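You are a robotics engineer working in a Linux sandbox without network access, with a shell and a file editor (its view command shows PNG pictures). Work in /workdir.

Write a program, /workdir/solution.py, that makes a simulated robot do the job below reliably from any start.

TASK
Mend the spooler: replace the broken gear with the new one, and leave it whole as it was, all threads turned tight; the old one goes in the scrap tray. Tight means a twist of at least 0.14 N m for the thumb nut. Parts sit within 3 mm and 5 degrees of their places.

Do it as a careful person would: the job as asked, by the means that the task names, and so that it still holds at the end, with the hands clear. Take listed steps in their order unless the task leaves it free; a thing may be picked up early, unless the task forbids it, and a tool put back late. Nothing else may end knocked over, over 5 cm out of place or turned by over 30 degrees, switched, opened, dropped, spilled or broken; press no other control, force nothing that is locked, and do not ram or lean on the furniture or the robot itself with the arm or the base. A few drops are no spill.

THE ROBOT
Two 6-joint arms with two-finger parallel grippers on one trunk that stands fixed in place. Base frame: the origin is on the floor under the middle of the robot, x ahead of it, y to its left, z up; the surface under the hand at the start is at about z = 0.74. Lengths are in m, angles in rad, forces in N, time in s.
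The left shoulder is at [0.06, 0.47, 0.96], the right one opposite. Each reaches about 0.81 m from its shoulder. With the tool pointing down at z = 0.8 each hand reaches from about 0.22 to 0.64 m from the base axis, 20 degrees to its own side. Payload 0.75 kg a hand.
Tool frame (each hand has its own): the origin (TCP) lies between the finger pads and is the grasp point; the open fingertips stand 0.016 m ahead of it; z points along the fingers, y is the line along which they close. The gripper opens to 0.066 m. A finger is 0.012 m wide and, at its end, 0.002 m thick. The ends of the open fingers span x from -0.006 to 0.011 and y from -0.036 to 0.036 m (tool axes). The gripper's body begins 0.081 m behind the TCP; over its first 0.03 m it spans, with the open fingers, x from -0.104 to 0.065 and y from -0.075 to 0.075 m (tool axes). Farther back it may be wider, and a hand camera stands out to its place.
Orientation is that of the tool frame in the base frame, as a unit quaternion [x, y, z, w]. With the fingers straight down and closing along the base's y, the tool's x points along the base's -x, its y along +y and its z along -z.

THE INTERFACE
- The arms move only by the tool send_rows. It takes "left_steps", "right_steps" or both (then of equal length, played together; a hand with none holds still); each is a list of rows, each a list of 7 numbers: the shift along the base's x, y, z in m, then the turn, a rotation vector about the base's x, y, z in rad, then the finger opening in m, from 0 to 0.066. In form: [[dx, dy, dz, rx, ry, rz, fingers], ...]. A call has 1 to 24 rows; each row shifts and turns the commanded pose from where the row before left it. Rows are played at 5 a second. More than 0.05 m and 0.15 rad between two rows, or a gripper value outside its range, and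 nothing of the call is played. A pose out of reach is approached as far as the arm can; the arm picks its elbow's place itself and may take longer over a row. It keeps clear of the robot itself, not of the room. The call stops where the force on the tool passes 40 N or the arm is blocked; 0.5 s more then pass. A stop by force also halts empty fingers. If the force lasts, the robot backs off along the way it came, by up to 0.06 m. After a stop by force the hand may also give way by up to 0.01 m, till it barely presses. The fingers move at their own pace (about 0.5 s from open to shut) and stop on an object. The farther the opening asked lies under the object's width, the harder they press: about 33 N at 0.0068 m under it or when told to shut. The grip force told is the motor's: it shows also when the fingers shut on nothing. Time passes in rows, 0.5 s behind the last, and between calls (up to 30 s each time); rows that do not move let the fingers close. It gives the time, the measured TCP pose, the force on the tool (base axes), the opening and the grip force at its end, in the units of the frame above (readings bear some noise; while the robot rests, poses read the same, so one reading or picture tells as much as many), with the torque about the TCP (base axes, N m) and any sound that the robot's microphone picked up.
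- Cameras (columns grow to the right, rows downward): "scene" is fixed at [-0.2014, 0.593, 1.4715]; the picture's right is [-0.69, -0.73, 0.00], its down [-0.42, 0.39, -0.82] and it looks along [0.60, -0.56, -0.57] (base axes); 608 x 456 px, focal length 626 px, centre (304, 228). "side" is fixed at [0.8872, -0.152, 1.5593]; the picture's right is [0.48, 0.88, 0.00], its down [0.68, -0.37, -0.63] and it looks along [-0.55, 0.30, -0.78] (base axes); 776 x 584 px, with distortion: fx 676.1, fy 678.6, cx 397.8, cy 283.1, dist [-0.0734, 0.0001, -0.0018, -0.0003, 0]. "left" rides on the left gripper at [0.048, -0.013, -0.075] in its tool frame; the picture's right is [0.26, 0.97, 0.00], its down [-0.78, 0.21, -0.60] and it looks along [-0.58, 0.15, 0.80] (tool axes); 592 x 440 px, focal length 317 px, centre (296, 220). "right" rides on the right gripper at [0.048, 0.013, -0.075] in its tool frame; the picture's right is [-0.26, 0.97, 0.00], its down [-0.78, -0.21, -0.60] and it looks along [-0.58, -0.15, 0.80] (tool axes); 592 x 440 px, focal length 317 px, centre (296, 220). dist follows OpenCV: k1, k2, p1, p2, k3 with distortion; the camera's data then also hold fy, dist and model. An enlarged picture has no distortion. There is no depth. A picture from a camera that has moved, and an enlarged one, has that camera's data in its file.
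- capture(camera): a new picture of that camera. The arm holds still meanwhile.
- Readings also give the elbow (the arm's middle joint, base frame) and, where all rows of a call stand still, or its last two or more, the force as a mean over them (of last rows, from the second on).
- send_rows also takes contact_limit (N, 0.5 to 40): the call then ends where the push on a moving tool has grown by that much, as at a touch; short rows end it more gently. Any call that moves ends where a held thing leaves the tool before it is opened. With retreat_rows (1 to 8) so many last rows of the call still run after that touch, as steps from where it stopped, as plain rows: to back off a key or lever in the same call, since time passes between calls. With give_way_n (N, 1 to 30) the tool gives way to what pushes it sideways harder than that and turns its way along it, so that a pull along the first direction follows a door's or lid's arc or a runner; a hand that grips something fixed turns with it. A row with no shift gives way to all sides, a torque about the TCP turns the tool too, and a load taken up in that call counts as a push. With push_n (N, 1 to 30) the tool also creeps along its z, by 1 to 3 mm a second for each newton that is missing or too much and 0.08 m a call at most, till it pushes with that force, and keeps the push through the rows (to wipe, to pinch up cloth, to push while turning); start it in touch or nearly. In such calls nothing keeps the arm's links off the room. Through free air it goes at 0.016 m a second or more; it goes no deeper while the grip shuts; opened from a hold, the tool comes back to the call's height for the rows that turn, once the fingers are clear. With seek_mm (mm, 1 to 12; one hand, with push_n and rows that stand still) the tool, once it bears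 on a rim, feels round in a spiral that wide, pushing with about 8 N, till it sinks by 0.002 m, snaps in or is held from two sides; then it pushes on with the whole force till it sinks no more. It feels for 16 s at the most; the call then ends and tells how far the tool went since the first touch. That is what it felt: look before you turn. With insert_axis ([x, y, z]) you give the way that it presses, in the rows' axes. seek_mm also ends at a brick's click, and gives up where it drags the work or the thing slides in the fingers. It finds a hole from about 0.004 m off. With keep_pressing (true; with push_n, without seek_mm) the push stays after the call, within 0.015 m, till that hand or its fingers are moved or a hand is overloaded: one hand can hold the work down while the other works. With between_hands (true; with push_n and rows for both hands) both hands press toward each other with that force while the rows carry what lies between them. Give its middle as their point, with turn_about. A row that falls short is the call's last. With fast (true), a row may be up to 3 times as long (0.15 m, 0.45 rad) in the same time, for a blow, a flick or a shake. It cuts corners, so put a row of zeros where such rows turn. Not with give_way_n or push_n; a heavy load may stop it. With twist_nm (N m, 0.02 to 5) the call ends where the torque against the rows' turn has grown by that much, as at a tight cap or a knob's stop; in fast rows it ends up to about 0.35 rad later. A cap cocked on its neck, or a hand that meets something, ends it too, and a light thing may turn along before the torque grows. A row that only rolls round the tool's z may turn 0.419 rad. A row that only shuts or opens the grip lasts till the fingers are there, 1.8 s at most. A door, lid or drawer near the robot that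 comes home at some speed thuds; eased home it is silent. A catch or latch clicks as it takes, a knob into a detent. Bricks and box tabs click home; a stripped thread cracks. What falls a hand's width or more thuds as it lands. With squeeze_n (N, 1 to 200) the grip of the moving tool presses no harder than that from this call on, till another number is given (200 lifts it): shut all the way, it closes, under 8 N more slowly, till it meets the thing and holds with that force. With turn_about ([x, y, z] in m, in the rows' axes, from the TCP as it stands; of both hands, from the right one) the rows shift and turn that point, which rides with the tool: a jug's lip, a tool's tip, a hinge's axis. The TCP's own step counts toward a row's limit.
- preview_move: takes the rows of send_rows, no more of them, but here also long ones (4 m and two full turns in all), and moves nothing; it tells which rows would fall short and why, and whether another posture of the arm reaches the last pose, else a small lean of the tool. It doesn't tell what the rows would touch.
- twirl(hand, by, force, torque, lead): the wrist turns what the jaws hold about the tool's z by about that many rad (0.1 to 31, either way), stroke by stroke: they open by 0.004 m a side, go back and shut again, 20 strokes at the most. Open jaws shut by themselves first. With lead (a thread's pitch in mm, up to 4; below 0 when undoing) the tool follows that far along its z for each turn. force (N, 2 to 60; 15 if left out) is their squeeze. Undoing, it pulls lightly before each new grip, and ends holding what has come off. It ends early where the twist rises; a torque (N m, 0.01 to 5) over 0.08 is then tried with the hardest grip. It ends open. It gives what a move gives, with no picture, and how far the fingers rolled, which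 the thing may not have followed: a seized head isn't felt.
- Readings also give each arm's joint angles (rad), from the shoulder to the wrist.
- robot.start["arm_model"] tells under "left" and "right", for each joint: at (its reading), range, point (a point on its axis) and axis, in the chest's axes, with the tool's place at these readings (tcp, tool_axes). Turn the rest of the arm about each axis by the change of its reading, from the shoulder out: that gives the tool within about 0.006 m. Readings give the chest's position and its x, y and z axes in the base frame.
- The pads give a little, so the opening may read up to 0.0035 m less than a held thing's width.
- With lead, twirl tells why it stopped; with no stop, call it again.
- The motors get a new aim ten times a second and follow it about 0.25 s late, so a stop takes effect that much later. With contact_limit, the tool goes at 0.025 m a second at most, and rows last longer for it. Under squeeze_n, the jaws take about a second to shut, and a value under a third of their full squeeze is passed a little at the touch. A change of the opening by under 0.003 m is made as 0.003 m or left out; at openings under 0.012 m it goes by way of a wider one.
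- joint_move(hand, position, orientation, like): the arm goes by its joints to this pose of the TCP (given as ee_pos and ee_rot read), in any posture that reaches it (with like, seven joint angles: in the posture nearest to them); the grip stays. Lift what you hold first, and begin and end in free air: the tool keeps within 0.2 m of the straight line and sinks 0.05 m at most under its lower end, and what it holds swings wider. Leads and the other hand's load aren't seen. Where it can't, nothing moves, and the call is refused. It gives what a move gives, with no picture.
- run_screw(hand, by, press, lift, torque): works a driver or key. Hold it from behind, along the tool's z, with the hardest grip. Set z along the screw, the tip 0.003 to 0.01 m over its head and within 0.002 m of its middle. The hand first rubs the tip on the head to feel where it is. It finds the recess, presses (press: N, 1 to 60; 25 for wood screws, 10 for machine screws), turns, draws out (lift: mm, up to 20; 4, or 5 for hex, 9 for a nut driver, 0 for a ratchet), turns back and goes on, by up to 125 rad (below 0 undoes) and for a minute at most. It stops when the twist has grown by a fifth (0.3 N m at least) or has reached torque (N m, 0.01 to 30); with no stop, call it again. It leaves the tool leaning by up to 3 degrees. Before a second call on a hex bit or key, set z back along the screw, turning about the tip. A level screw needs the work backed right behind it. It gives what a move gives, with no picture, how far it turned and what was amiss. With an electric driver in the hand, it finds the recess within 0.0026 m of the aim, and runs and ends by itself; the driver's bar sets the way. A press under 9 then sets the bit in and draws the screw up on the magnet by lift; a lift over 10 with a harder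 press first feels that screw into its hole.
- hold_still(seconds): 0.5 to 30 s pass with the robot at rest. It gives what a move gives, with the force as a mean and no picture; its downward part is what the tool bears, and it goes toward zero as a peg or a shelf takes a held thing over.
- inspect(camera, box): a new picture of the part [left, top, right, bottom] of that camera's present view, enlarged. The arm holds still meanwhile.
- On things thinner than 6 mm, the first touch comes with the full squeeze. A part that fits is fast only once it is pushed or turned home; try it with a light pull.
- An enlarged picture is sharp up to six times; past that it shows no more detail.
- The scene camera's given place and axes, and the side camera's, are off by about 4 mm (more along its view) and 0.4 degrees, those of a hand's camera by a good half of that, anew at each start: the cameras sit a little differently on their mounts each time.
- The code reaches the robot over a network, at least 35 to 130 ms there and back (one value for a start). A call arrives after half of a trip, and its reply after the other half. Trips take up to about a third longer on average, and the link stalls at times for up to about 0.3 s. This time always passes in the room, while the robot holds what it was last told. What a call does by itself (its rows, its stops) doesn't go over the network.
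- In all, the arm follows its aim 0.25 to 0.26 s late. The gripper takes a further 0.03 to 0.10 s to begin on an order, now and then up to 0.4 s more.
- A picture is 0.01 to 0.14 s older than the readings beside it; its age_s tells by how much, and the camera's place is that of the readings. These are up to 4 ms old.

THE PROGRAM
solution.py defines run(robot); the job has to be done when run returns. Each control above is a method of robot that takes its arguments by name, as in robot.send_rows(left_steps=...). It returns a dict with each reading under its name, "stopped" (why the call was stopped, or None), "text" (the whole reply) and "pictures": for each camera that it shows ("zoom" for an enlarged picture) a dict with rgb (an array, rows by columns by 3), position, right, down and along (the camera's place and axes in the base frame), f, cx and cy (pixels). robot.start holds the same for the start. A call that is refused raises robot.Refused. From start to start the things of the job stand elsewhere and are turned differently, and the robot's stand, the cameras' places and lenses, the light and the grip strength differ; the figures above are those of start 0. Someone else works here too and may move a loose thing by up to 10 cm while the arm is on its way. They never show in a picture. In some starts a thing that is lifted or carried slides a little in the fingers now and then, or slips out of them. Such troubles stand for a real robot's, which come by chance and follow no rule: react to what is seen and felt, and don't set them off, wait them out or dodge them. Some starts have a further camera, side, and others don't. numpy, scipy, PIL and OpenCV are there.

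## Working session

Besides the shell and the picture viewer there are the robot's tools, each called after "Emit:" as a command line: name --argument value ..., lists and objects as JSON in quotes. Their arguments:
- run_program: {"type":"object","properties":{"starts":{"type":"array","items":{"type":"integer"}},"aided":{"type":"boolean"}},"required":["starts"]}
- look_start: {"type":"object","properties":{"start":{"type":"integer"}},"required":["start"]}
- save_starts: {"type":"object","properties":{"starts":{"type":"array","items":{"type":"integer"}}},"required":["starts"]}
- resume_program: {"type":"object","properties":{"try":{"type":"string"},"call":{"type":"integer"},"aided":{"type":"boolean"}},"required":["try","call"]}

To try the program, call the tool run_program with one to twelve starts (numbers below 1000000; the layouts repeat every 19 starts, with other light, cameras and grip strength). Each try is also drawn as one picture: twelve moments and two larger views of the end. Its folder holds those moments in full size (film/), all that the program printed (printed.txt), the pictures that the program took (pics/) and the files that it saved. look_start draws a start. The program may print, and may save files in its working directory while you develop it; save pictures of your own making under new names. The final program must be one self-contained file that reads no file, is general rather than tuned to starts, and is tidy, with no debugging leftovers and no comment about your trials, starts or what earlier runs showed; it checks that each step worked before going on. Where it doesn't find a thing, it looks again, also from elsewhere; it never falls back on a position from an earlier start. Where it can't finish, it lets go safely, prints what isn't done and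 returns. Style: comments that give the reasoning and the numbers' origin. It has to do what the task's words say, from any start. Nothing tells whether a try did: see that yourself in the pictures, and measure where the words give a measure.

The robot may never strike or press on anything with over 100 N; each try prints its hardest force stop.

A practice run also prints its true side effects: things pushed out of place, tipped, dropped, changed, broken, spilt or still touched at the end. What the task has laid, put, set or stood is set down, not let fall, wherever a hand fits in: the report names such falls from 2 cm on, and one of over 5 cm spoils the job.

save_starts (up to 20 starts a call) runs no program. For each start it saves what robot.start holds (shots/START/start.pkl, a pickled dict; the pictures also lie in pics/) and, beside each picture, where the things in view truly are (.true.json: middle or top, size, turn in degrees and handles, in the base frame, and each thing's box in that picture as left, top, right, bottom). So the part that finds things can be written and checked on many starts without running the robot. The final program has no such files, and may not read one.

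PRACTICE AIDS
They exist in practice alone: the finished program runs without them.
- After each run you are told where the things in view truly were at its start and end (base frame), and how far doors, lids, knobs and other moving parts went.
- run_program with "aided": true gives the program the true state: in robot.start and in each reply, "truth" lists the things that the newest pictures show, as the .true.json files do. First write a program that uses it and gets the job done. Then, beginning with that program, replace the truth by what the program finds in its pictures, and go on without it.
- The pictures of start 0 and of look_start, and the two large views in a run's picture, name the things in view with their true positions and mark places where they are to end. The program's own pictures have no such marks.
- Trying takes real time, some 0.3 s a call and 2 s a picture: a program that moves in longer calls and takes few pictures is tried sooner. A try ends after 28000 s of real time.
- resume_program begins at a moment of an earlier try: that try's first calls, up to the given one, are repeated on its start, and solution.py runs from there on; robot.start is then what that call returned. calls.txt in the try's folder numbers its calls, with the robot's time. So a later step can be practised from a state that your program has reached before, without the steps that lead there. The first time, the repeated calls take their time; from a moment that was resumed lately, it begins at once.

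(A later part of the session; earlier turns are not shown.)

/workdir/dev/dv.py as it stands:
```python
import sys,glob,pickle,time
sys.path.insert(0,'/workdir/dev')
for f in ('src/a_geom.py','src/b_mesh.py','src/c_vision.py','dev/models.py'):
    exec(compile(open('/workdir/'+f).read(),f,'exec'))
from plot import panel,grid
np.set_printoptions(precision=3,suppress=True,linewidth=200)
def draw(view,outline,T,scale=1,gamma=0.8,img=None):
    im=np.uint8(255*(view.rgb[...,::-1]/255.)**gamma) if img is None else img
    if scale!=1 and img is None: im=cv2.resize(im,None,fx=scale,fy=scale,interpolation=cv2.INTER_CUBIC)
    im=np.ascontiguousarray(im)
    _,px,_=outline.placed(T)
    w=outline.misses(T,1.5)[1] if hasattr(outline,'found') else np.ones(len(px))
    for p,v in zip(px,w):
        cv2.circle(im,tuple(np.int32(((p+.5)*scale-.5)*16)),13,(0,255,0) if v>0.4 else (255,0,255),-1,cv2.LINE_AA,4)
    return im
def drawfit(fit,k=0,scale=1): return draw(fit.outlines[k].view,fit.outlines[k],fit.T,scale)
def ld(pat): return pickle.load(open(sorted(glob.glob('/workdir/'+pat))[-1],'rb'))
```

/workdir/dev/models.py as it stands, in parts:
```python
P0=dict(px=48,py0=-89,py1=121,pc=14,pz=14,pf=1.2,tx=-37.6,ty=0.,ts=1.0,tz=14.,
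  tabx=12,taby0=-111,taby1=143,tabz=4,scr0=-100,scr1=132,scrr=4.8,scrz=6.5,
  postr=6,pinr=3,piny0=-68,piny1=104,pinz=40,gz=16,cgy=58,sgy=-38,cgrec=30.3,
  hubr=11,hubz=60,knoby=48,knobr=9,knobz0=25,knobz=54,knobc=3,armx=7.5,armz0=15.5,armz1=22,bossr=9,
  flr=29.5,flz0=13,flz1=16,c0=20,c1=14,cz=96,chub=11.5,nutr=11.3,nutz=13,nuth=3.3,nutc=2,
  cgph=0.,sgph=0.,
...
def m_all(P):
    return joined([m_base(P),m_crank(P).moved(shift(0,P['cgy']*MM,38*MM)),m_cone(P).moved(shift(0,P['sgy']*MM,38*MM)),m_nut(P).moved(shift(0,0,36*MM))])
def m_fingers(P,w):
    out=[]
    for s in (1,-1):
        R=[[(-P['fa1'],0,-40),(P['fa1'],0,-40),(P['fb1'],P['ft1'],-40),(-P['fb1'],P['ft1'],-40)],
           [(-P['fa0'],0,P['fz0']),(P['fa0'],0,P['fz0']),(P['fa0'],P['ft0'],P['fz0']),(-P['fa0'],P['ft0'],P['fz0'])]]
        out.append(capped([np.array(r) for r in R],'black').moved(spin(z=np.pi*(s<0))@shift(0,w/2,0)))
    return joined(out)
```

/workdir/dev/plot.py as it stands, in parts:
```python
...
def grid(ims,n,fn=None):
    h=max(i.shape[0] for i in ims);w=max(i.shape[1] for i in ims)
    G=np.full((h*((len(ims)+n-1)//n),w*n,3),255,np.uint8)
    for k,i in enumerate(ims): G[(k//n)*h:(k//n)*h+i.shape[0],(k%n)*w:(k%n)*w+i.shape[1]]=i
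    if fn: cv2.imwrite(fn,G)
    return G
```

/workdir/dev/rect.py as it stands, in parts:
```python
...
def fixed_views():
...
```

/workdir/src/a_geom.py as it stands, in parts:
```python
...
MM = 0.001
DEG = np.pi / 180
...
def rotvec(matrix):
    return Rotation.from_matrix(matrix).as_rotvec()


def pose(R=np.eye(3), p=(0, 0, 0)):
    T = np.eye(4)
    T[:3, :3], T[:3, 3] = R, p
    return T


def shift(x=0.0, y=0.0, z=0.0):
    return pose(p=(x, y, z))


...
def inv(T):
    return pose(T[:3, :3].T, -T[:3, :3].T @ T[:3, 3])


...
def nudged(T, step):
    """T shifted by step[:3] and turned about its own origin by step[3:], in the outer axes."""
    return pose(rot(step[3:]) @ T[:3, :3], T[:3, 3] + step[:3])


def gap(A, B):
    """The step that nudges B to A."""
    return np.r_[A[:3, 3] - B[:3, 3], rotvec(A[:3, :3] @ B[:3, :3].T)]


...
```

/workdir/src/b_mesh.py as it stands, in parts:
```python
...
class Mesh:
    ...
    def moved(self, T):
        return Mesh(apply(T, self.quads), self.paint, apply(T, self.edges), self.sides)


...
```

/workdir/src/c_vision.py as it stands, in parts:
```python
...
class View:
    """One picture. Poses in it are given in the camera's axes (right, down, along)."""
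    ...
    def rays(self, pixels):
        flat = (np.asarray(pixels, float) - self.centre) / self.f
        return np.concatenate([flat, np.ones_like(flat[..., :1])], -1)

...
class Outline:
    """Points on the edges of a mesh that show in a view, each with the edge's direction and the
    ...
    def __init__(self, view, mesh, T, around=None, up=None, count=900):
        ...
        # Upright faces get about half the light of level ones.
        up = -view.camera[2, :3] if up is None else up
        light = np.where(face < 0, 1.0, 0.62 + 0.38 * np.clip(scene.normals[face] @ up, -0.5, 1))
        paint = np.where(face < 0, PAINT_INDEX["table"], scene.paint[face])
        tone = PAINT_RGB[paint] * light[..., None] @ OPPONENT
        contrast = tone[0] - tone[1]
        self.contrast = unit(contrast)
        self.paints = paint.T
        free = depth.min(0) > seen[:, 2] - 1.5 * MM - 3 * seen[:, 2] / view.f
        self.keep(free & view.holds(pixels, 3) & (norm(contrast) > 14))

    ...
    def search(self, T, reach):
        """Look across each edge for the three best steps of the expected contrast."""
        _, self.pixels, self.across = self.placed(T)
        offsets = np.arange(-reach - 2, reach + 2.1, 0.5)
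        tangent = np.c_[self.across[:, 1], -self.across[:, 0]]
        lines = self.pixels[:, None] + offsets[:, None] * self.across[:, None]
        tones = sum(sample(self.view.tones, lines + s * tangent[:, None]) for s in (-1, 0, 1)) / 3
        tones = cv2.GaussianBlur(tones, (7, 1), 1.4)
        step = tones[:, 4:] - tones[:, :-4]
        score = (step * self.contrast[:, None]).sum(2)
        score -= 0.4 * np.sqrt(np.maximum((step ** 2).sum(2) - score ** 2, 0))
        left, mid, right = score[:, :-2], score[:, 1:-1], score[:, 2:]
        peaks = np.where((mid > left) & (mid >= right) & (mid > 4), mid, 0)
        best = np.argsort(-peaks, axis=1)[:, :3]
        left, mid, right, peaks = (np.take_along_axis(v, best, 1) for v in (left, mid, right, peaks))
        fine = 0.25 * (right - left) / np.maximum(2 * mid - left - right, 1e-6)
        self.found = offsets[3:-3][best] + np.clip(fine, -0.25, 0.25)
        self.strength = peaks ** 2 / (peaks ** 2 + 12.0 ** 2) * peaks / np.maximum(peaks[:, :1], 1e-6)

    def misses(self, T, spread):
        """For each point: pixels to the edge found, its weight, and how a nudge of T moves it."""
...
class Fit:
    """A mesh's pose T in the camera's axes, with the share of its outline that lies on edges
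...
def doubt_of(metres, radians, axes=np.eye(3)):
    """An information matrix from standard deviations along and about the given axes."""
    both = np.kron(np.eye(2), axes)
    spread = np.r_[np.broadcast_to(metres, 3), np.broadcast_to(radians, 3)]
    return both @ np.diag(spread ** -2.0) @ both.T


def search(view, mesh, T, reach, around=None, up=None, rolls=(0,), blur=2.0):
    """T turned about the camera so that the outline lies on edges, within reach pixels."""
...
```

View /tmp/a.png

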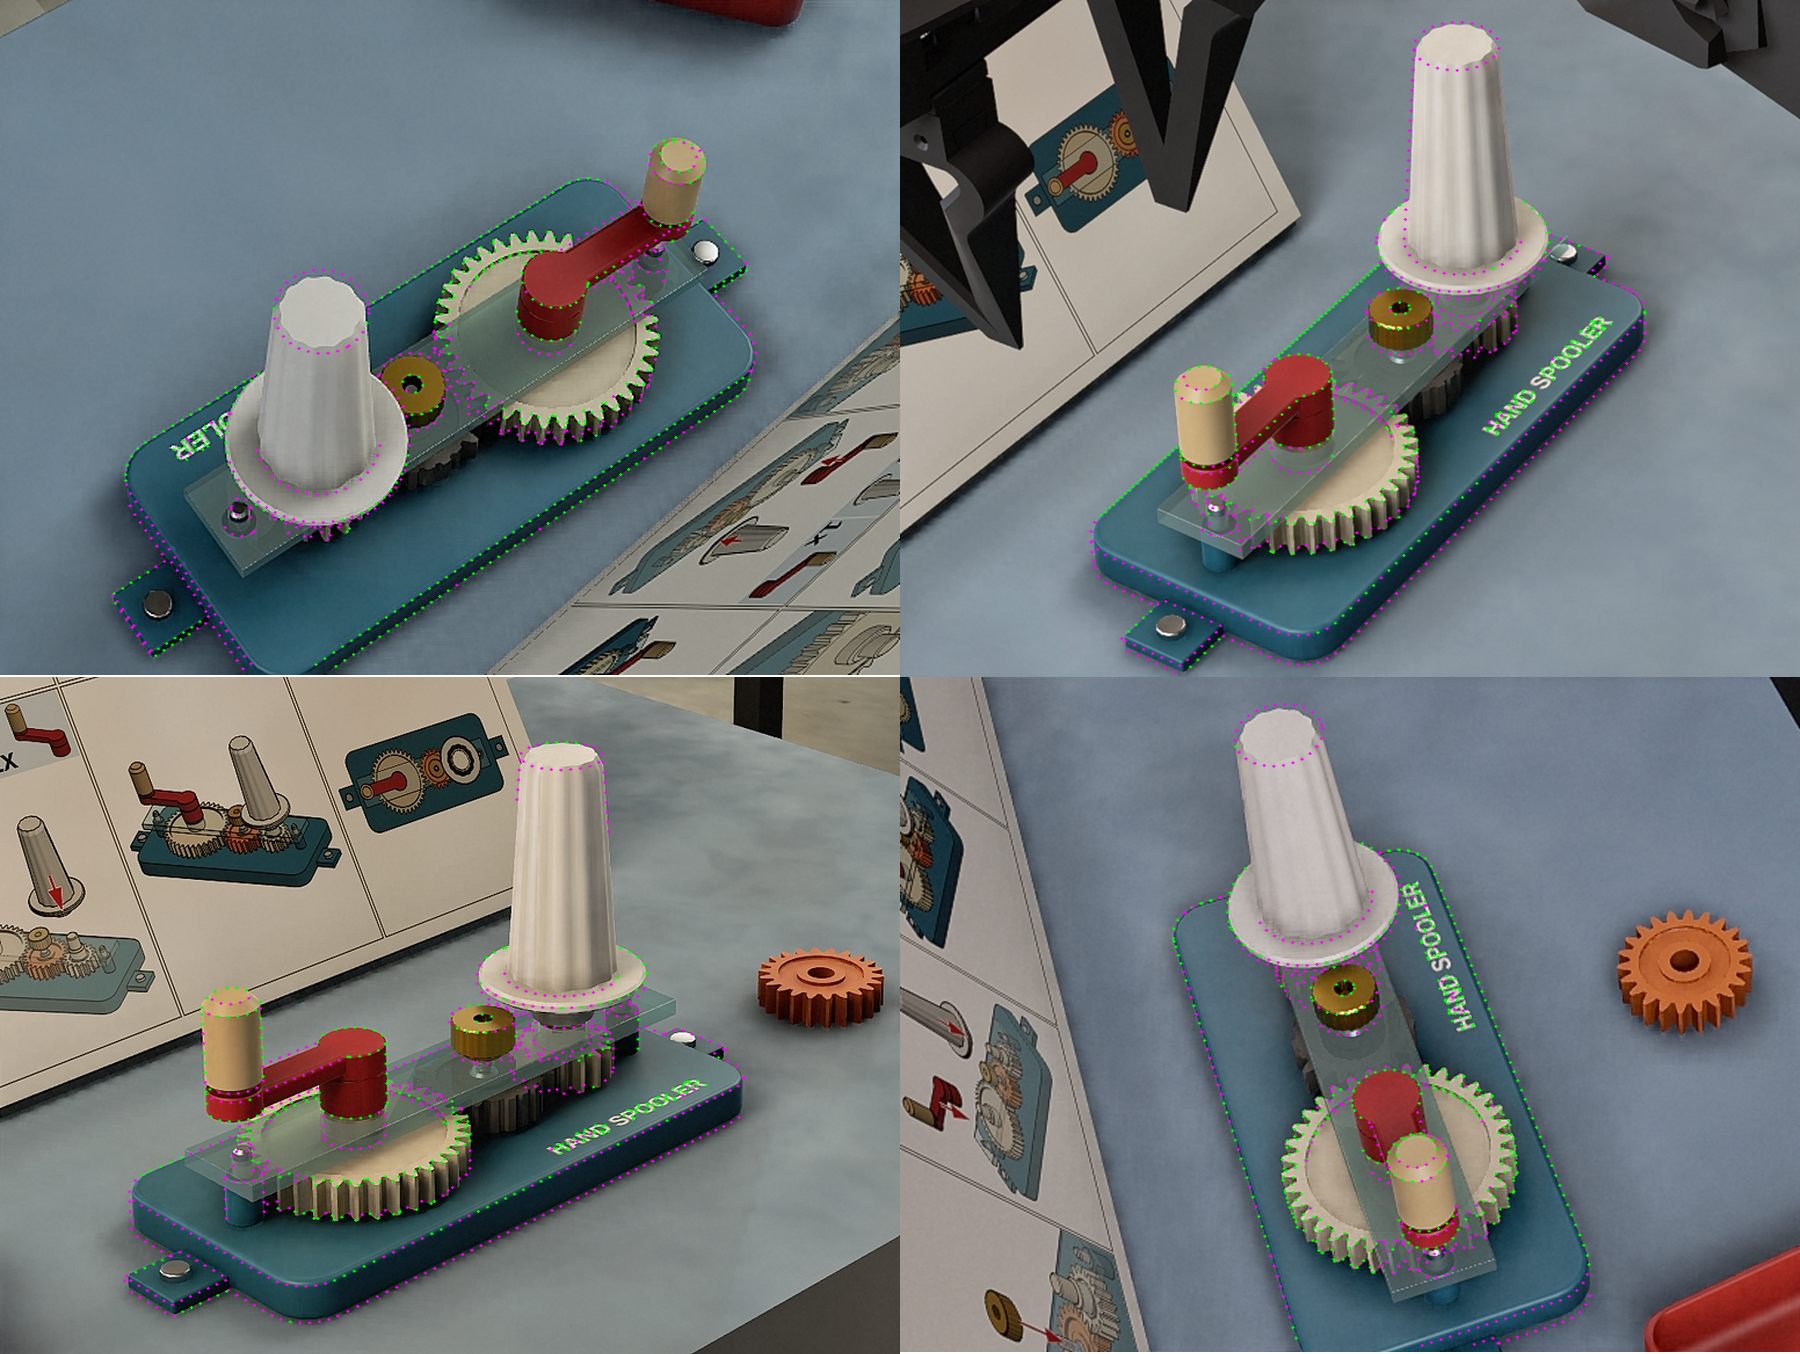

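```bash
cd /workdir; cat >> dev/dv.py <<'E'
def calibrate(build,P,names,groups,rounds=(6,4,3,2,2),sig=1.0,verbose=True):
    """groups: dicts with views,T,prior,doubt, optional around, key (passed to build), up"""
    P=dict(P);Pin=dict(P)
    for reach in rounds:
        keys=set(g.get('key') for g in groups)
        bk=lambda P,k: build(P) if k is None else build(P,k)
        M={k:bk(P,k) for k in keys}
        D={k:[(bk({**P,n:P[n]+0.01},k).edges-M[k].edges)/0.01 for n in names] for k in keys}
        H=np.eye(len(names))/sig**2;b=H@np.array([Pin[n]-P[n] for n in names])
        for g in groups:
            k=g.get('key')
            f=Fit(g['views'],M[k],g['T'],g['prior'],g['doubt'],g.get('around'),g.get('up',g['T'][:3,2]),(reach,))
            g['T']=f.T;g['fit']=f
            A=np.zeros((6+len(names),)*2);A[:6,:6]=g['doubt'];c=np.zeros(6+len(names));c[:6]=g['doubt']@gap(g['prior'],f.T)
            base=min(v.f for v in g['views'])
            for o in f.outlines:
                s=np.sqrt(o.view.f/base)*max(reach/2,1.)
                miss,w,J=o.misses(f.T,s)
                Jp=np.array([((d[o.edge,0]*(1-o.part[:,None])+d[o.edge,1]*o.part[:,None])@f.T[:3,:3].T*J[:,:3]).sum(1) for d in D[k]]).T
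                J=np.c_[J,Jp];w=w/4
                A+=J.T@(J*w[:,None]);c+=J.T@(w*miss)
            K=A[6:,:6]@np.linalg.inv(A[:6,:6])
            H+=A[6:,6:]-K@A[:6,6:];b+=c[6:]-K@c[:6]
        d=np.linalg.solve(H,b)
        for n,x in zip(names,d): P[n]+=x
        if verbose: print(reach,'support',np.mean([g['fit'].support for g in groups]).round(3),'max step',np.abs(d).max().round(3))
    sd=np.sqrt(np.diag(np.linalg.inv(H)))
    if verbose: print(' '.join(f'{n}={P[n]:.2f}({s:.2f})' for n,s in zip(names,sd)))
    return P
E
cat > /tmp/t.py <<'E'
import sys;sys.path.insert(0,'/workdir/dev')
from dv import *
import rect
V=rect.fixed_views()
P=dict(P0);P.update(py0=-88,py1=120,taby0=-110,taby1=142,c0=18.5,c1=13,px=47.5,sgph=11.25)
M=m_all(P)
G=[]
for p,T,S in V:
    T0=inv(T);G.append(dict(views=[View(q) for q in S[:3]],T=T0,prior=T0,doubt=doubt_of(0.006,0.007)))
S=ld('runs/007*/shots.pkl');O=shift(0.37,0.064,0.74)
for i in range(0,30,3):
    vs=[View(p) for _,p in S[i:i+3]];T0=inv(vs[0].camera)@O
    fg=m_fingers(P,0.066).moved(inv(vs[0].camera)@S[i][0])
    t=time.time()
    T1,sc=search(vs[0],M,T0,45,fg,rolls=np.arange(-6,7,2)*DEG)
    f=Fit(vs[:1],M,T1,T0,doubt_of(0.02,0.1),fg,reaches=(10,6,4,2))
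    E=gap(O@inv(f.T)@inv(vs[0].camera)@S[i][0],S[i][0])
    print(i,round(time.time()-t,2),round(sc,2),round(f.support,2),E[:3]*1000,E[3:]/DEG)
    G.append(dict(views=vs,T=f.T,prior=T0,doubt=doubt_of(0.05,0.2),around=fg))
names=[n for n in P if n not in ('cgy','sgy','gz','cz','scr0','scr1','scrr','scrz') and not n.startswith(('fa','ft','fz','fb','fx'))]
P=calibrate(m_all,P,names,G,rounds=(6,4,4,3,3,2,2,2))
pickle.dump((P,G),open('/tmp/cal1.pkl','wb'))
grid([drawfit(g['fit']) for g in G[6:]],4,'/tmp/a.png')
for i,g in zip(range(0,30,3),G[6:]):
    E=gap(O@inv(g['T'])@inv(g['views'][0].camera)@S[i][0],S[i][0]);print(E[:3]*1000,E[3:]/DEG,S[i][0][:3,:3].T@E[:3]*1000,S[i][0][:3,:3].T@E[3:]/DEG)
E
python3 /tmp/t.py
```

```text
0 0.39 0.35 0.32 [-1.1167 -0.4758  2.1527] [ 2.0267 -3.2668 -2.7543]
3 0.39 0.24 0.21 [-3.2847 -4.9339  3.1715] [ 2.1663 -3.4338 -3.4545]
6 0.38 0.22 0.17 [ -4.576  -12.1444   1.5846] [ 2.953  -3.2515 -2.7712]
9 0.38 0.24 0.17 [ -3.8787 -16.5502   1.1687] [ 3.6886 -2.4085 -1.8704]
12 0.39 0.32 0.23 [-7.1167 -4.0725  3.6868] [ 2.0355 -2.8069 -3.8043]
15 0.4 0.28 0.25 [-5.7369  0.6563 -3.1044] [ 2.8169 -2.5055 -3.6456]
18 0.4 0.38 0.29 [ 0.0854  1.262  -0.3281] [ 1.9537 -2.6339 -3.0254]
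21 0.37 0.38 0.34 [-0.1098  1.7912  2.1263] [ 1.4262 -3.0253 -2.8563]
24 0.37 0.31 0.3 [-0.0423 -2.198   3.9309] [ 1.8136 -2.818  -2.8001]
27 0.37 0.39 0.4 [-0.1276 -0.1175  1.3937] [ 1.9212 -2.7471 -1.9697]
6 support 0.385 max step 1.103
4 support 0.459 max step 0.409
4 support 0.474 max step 0.281
3 support 0.48 max step 0.144
3 support 0.479 max step 0.117
2 support 0.483 max step 0.088
2 support 0.48 max step 0.102
2 support 0.481 max step 0.051
px=47.51(0.03) py0=-87.59(0.11) py1=119.84(0.07) pc=13.82(0.16) pz=12.84(0.04) pf=-0.03(0.03) tx=-37.87(0.03) ty=0.98(0.05) ts=1.00(0.00) tz=14.15(0.05) tabx=11.74(0.04) taby0=-109.46(0.14) taby1=141.83(0.11) tabz=4.56(0.08) postr=5.92(0.10) pinr=3.00(0.08) piny0=-67.93(0.17) piny1=103.92(0.10) pinz=38.92(0.12) cgrec=30.27(0.03) hubr=10.87(0.02) hubz=59.32(0.04) knoby=47.88(0.04) knobr=8.99(0.02) knobz0=25.03(0.12) knobz=53.88(0.06) knobc=2.97(0.04) armx=6.61(0.03) armz0=15.81(0.06) armz1=22.00(1.00) bossr=9.07(0.04) flr=29.10(0.02) flz0=13.84(0.08) flz1=15.79(0.05) c0=18.72(0.07) c1=12.06(0.04) chub=11.10(0.40) nutr=10.77(0.02) nutz=12.30(0.05) nuth=3.22(0.04) nutc=3.63(0.14) cgph=-0.02(0.02) sgph=11.31(0.63)
[ 0.6679 -1.8122  2.2511] [ 2.4322 -2.7218 -2.6367] [-0.6661 -1.7915 -2.2682] [-2.4536 -2.733   2.6051]
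[-1.0849 -4.4642  4.2679] [ 2.2489 -2.7637 -3.3482] [-0.4482 -4.3864 -4.4586] [-1.0216 -2.8196  3.8616]
[-4.3111 -8.1333  5.7342] [ 1.7601 -2.5427 -3.8367] [-0.3985 -8.1785 -7.1113] [ 1.1277 -2.5167  4.0838]
[ -5.8131 -10.0033   5.3654] [ 1.8066 -2.2367 -3.9185] [ -0.4442 -10.0531  -7.8349] [ 1.8807 -2.2108  3.8983]
[-4.9053 -3.6604  2.54  ] [ 1.8004 -2.4553 -4.1426] [-0.3362 -5.9402 -2.9178] [-0.0962 -0.7474  5.0856]
[-5.0134  1.6117 -1.8673] [ 2.4759 -2.0492 -3.6832] [ 3.0933 -4.6504  0.1544] [0.1346 2.1359 4.3949]
[0.5312 0.9684 1.0863] [ 2.3338 -2.6352 -2.9661] [ 0.6463  0.6638 -1.2416] [-2.4003  1.9177  3.4277]
[ 0.8853 -0.9795  2.2322] [ 2.3629 -2.6966 -2.7024] [-1.3146 -0.1926 -2.2272] [-3.5382 -0.5117  2.716 ]
[ 0.3329 -3.2938  3.5785] [ 2.1944 -2.7636 -2.6595] [ 0.6478 -3.0044 -3.7842] [-0.0466 -3.5047  2.6909]
[ 0.3312 -1.3358  0.2322] [ 2.359  -2.4962 -1.9551] [-0.2491 -1.3354 -0.3205] [-2.7549 -2.5331  1.2699]
```

View /tmp/a.png

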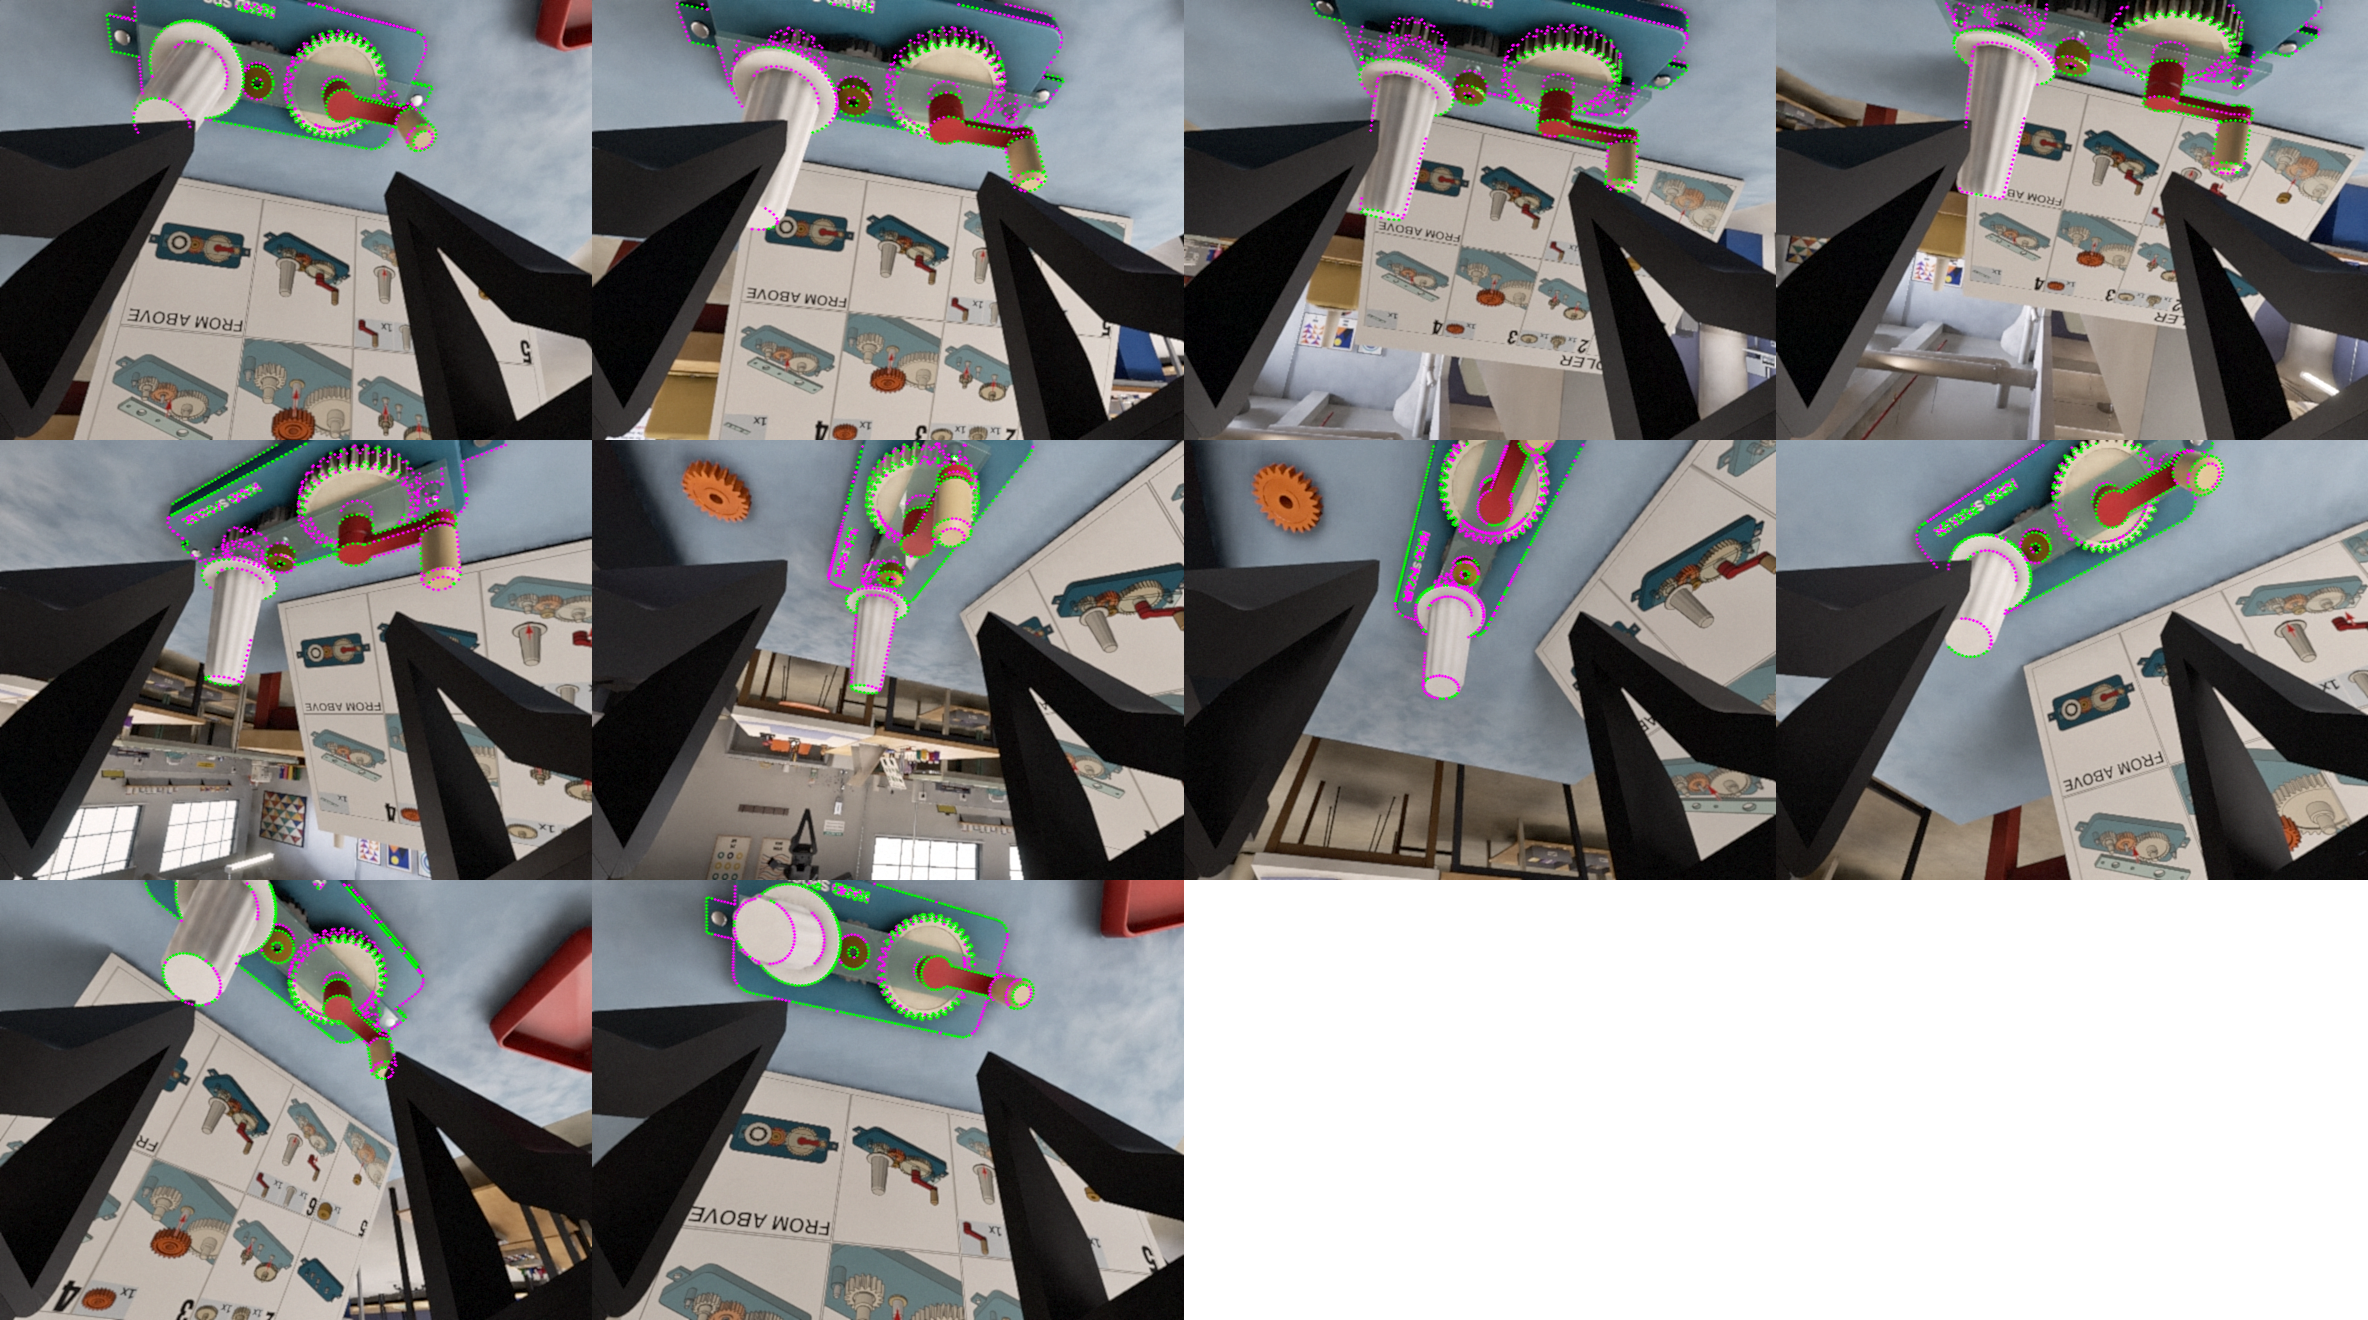

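```bash
cd /workdir; cat > /tmp/t2.py <<'E'
import sys;sys.path.insert(0,'/workdir/dev')
from dv import *
P,G=pickle.load(open('/tmp/cal1.pkl','rb'))
M=m_all(P)
for g in G[6:]:
    o=[]
    for v in g['views']:
        f=Fit([v],M,g['T'],g['T'],doubt_of(0.02,0.1),g['around'],reaches=(4,2,2));o.append((round(f.support,2),gap(f.T,g['T'])*1000))
    print(*o)
print([(v.f,v.centre) for v in G[6]['views']])
a=drawfit(G[6]['fit'],0,3)[:560];b=drawfit(G[10]['fit'],0,3)[:800]
cv2.imwrite('/tmp/a.png',np.r_[a,b])
E
python3 /tmp/t2.py
```

```text
(np.float64(0.35), array([-0.036,  0.05 , -0.384,  4.99 , -0.594, -0.041])) (np.float64(0.29), array([ 0.054,  0.124, -0.177, -0.453,  2.028,  0.551])) (np.float64(0.3), array([ 0.051, -0.084,  0.105,  2.4  ,  1.207,  2.11 ]))
(np.float64(0.25), array([0.595, 0.257, 0.614, 1.328, 1.76 , 1.19 ])) (np.float64(0.23), array([ 0.042, -0.073,  0.187,  0.675,  0.146, -0.287])) (np.float64(0.2), array([ 0.071, -0.102,  0.09 ,  1.188,  4.406,  3.304]))
(np.float64(0.2), array([ 0.428,  0.099,  0.516,  8.034, -6.267, -1.311])) (np.float64(0.19), array([-0.022, -0.064,  0.401, -2.728,  1.169, -0.776])) (np.float64(0.12), array([ 0.008,  0.065,  0.012,  0.462, -2.402,  1.96 ]))
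(np.float64(0.19), array([ 0.013,  0.344,  1.686,  4.398,  5.957, -4.906])) (np.float64(0.17), array([ 0.052, -0.022,  0.02 , -0.258, -1.771, -0.216])) (np.float64(0.08), array([ 0.151, -0.117,  0.271,  0.353, -0.295,  1.049]))
(np.float64(0.27), array([-0.343, -0.766,  1.172,  3.906, -8.835, -8.183])) (np.float64(0.24), array([-0.131, -0.046,  0.331,  0.75 , -2.968, -1.471])) (np.float64(0.32), array([-0.041, -0.047,  0.211,  0.49 , -1.761,  0.376]))
(np.float64(0.27), array([-0.627,  0.457, -0.96 ,  2.26 , -3.049, -0.873])) (np.float64(0.37), array([-0.018,  0.053, -0.113,  0.289, -0.307, -0.178])) (np.float64(0.33), array([-0.017,  0.023, -0.063,  0.209, -0.747,  0.55 ]))
(np.float64(0.36), array([ 0.953, -0.049, -0.8  ,  4.681,  0.767, -1.871])) (np.float64(0.37), array([ 0.046,  0.192, -0.115, -0.209,  1.219, -0.571])) (np.float64(0.38), array([-0.098, -0.089,  0.437, -1.439, -1.736, -0.453]))
(np.float64(0.39), array([-0.024, -0.098,  0.266,  1.411, -3.927, -1.529])) (np.float64(0.33), array([ 0.015,  0.185, -0.37 ,  1.01 ,  2.62 ,  0.849])) (np.float64(0.4), array([-0.082, -0.014,  0.109,  0.903, -1.921,  0.479]))
(np.float64(0.33), array([ 0.14 ,  0.204, -0.423,  5.363,  0.618,  1.619])) (np.float64(0.3), array([ 0.069,  0.247, -0.777,  1.825,  0.225,  1.107])) (np.float64(0.28), array([ 0.109,  0.031, -0.092,  0.656,  2.663,  0.985]))
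(np.float64(0.43), array([ 0.194, -0.142, -0.361,  4.335,  3.785,  1.459])) (np.float64(0.31), array([-0.038,  0.409, -0.845, -0.494,  1.348, -0.194])) (np.float64(0.4), array([0.109, 0.009, 0.024, 0.143, 0.256, 0.476]))
[(317.3, array([295.5, 219.5])), (988.8, array([ 99.2, 532.6])), (988.8, array([526.1, 644.8]))]
```

View /tmp/a.png

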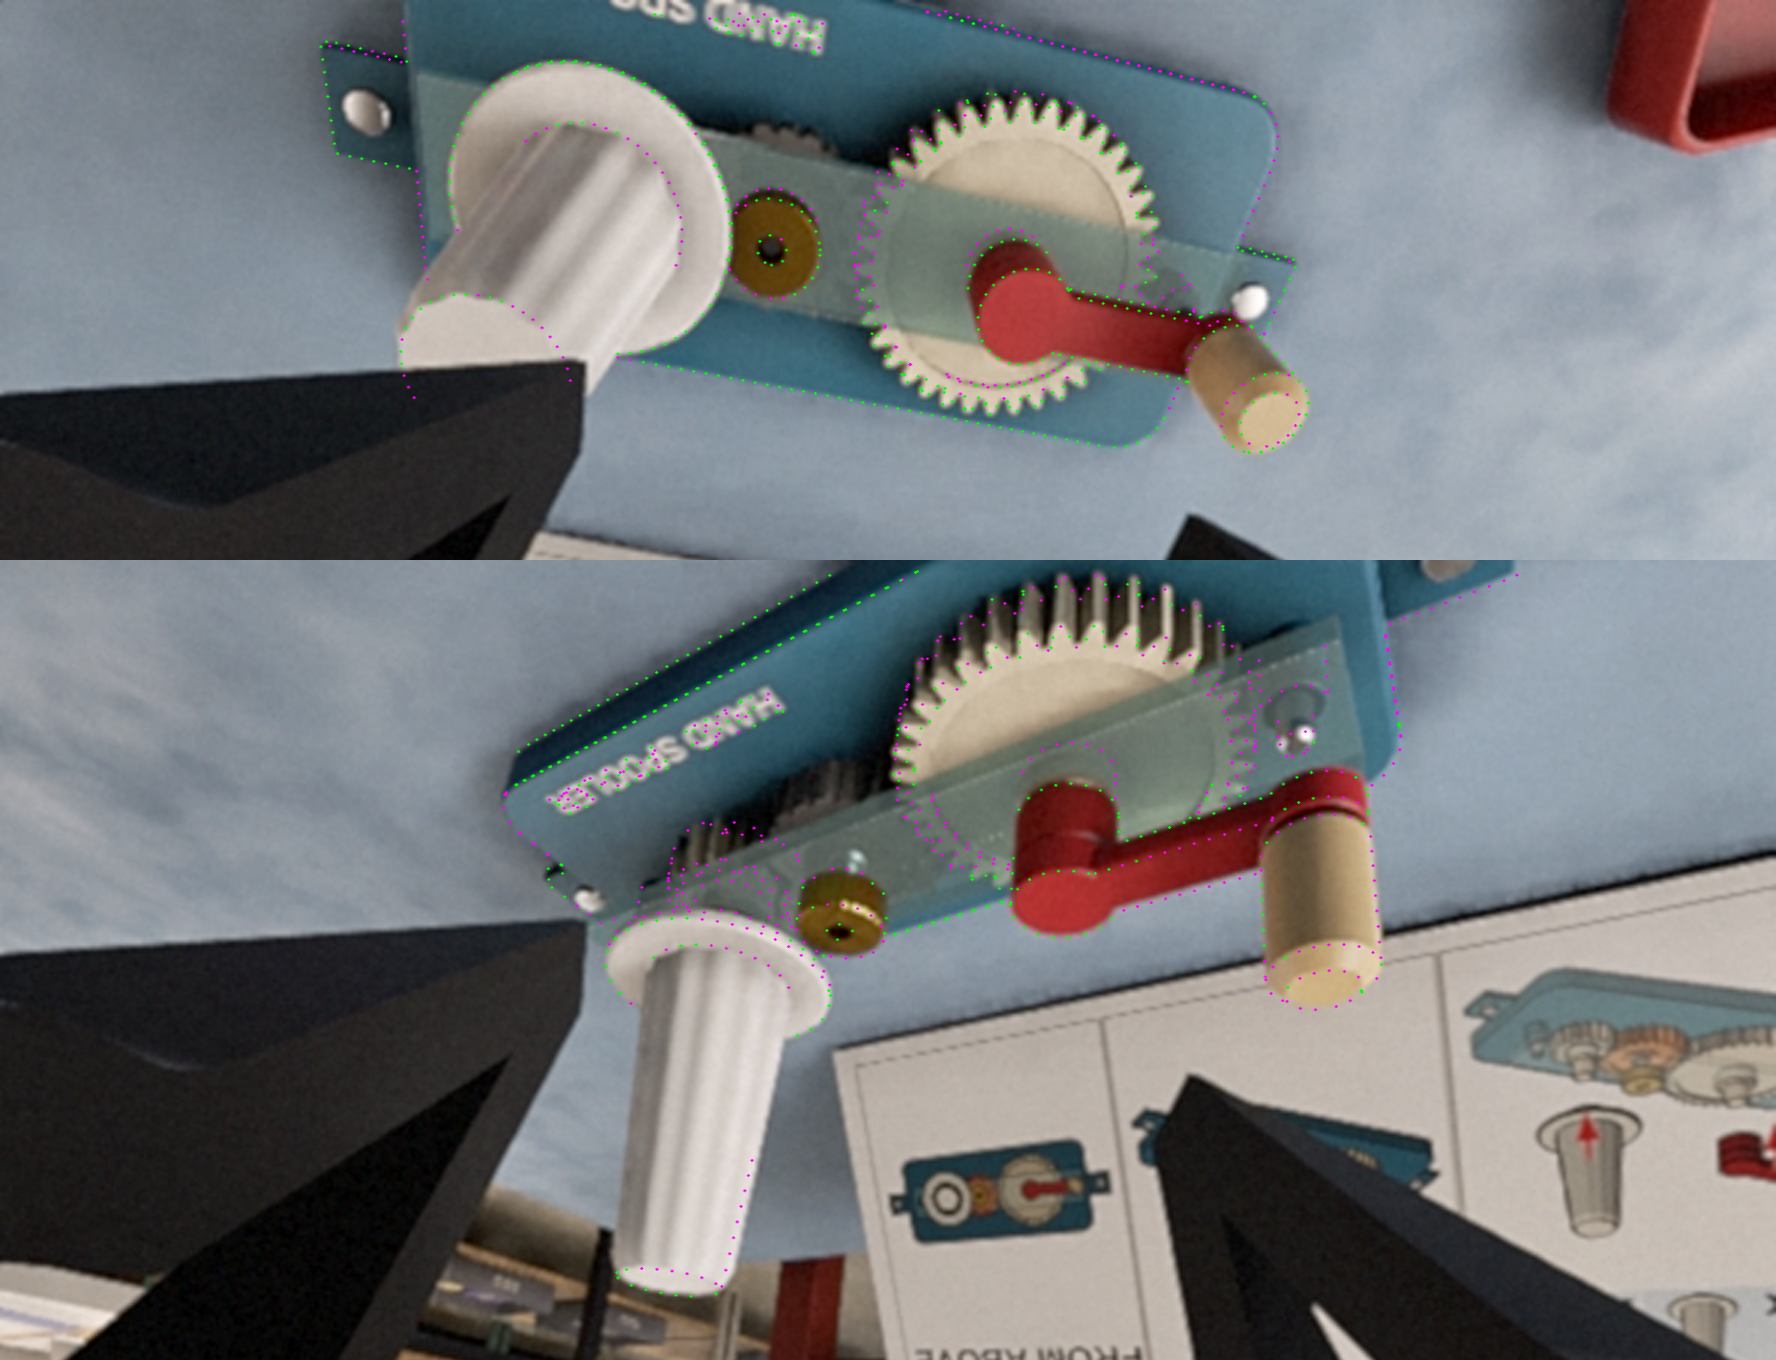

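```bash
cd /workdir; python3 - <<'E'
s=open('src/c_vision.py').read()
s=s.replace('''        free = depth.min(0) > seen[:, 2] - 1.5 * MM - 3 * seen[:, 2] / view.f
''','''        nearer = depth < seen[:, 2] - 1.0 * MM - 2 * seen[:, 2] / view.f
        free = ~nearer.all(0) & ~(nearer & (face >= len(body.quads))).any(0)
''')
s=s.replace("peaks ** 2 + 12.0 ** 2","peaks ** 2 + 9.0 ** 2")
open('src/c_vision.py','w').write(s)
E
cat > /tmp/t2.py <<'E'
import sys;sys.path.insert(0,'/workdir/dev')
from dv import *
def tool(st,h): return pose(Rotation.from_quat(st[h+'_ee_rot']).as_matrix(),st[h+'_ee_pos'])
ST=[pickle.load(open(f'shots/{s}/start.pkl','rb')) for s in range(19)]
XN={}
for h in ('left','right'):
    X=[inv(tool(st,h))@View(st['pictures'][h]).camera for st in ST]
    XN[h]=nudged(X[0],np.mean([gap(x,X[0]) for x in X],0));print(h,XN[h][:3,3]*1000,rotvec(XN[h][:3,:3]))
pickle.dump(XN,open('dev/XN.pkl','wb'))
v=View(ST[5]['pictures']['left'])
def back(px,y):
    X=XN['left'];d=X[:3,:3]@v.rays(px);return (X[:3,3]+d*(y-X[1,3])/d[1])*1000
for px in [(193,122),(193,149),(100,320),(30,436)]: print(back(np.array(px),-0.033))
for px in [(409,177),(396,201),(420,320),(442,436)]: print(back(np.array(px),0.033))
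P=dict(P0)
M=m_fingers(P,0.066);out=[]
for s in (5,2):
  for h in ('left','right'):
    v=View(ST[s]['pictures'][h]);o=Outline(v,M,inv(XN[h]));out.append(draw(v,o,inv(XN[h]),1.5,0.5))
grid(out,2,'/tmp/a.png')
E
python3 /tmp/t2.py
```

```text
left [ 47.57  -12.641 -74.339] [-0.544 -0.418  1.264]
right [ 47.706  12.603 -75.767] [-0.448 -0.582  1.759]
[  8.962 -33.     16.028]
[ -0.906 -33.     18.703]
[ -5.359 -33.    -41.211]
[ -4.617 -33.    -58.708]
[10.683 33.    11.063]
[ 1.644 33.    11.05 ]
[ -7.546  33.    -27.504]
[-13.349  33.    -49.964]
```

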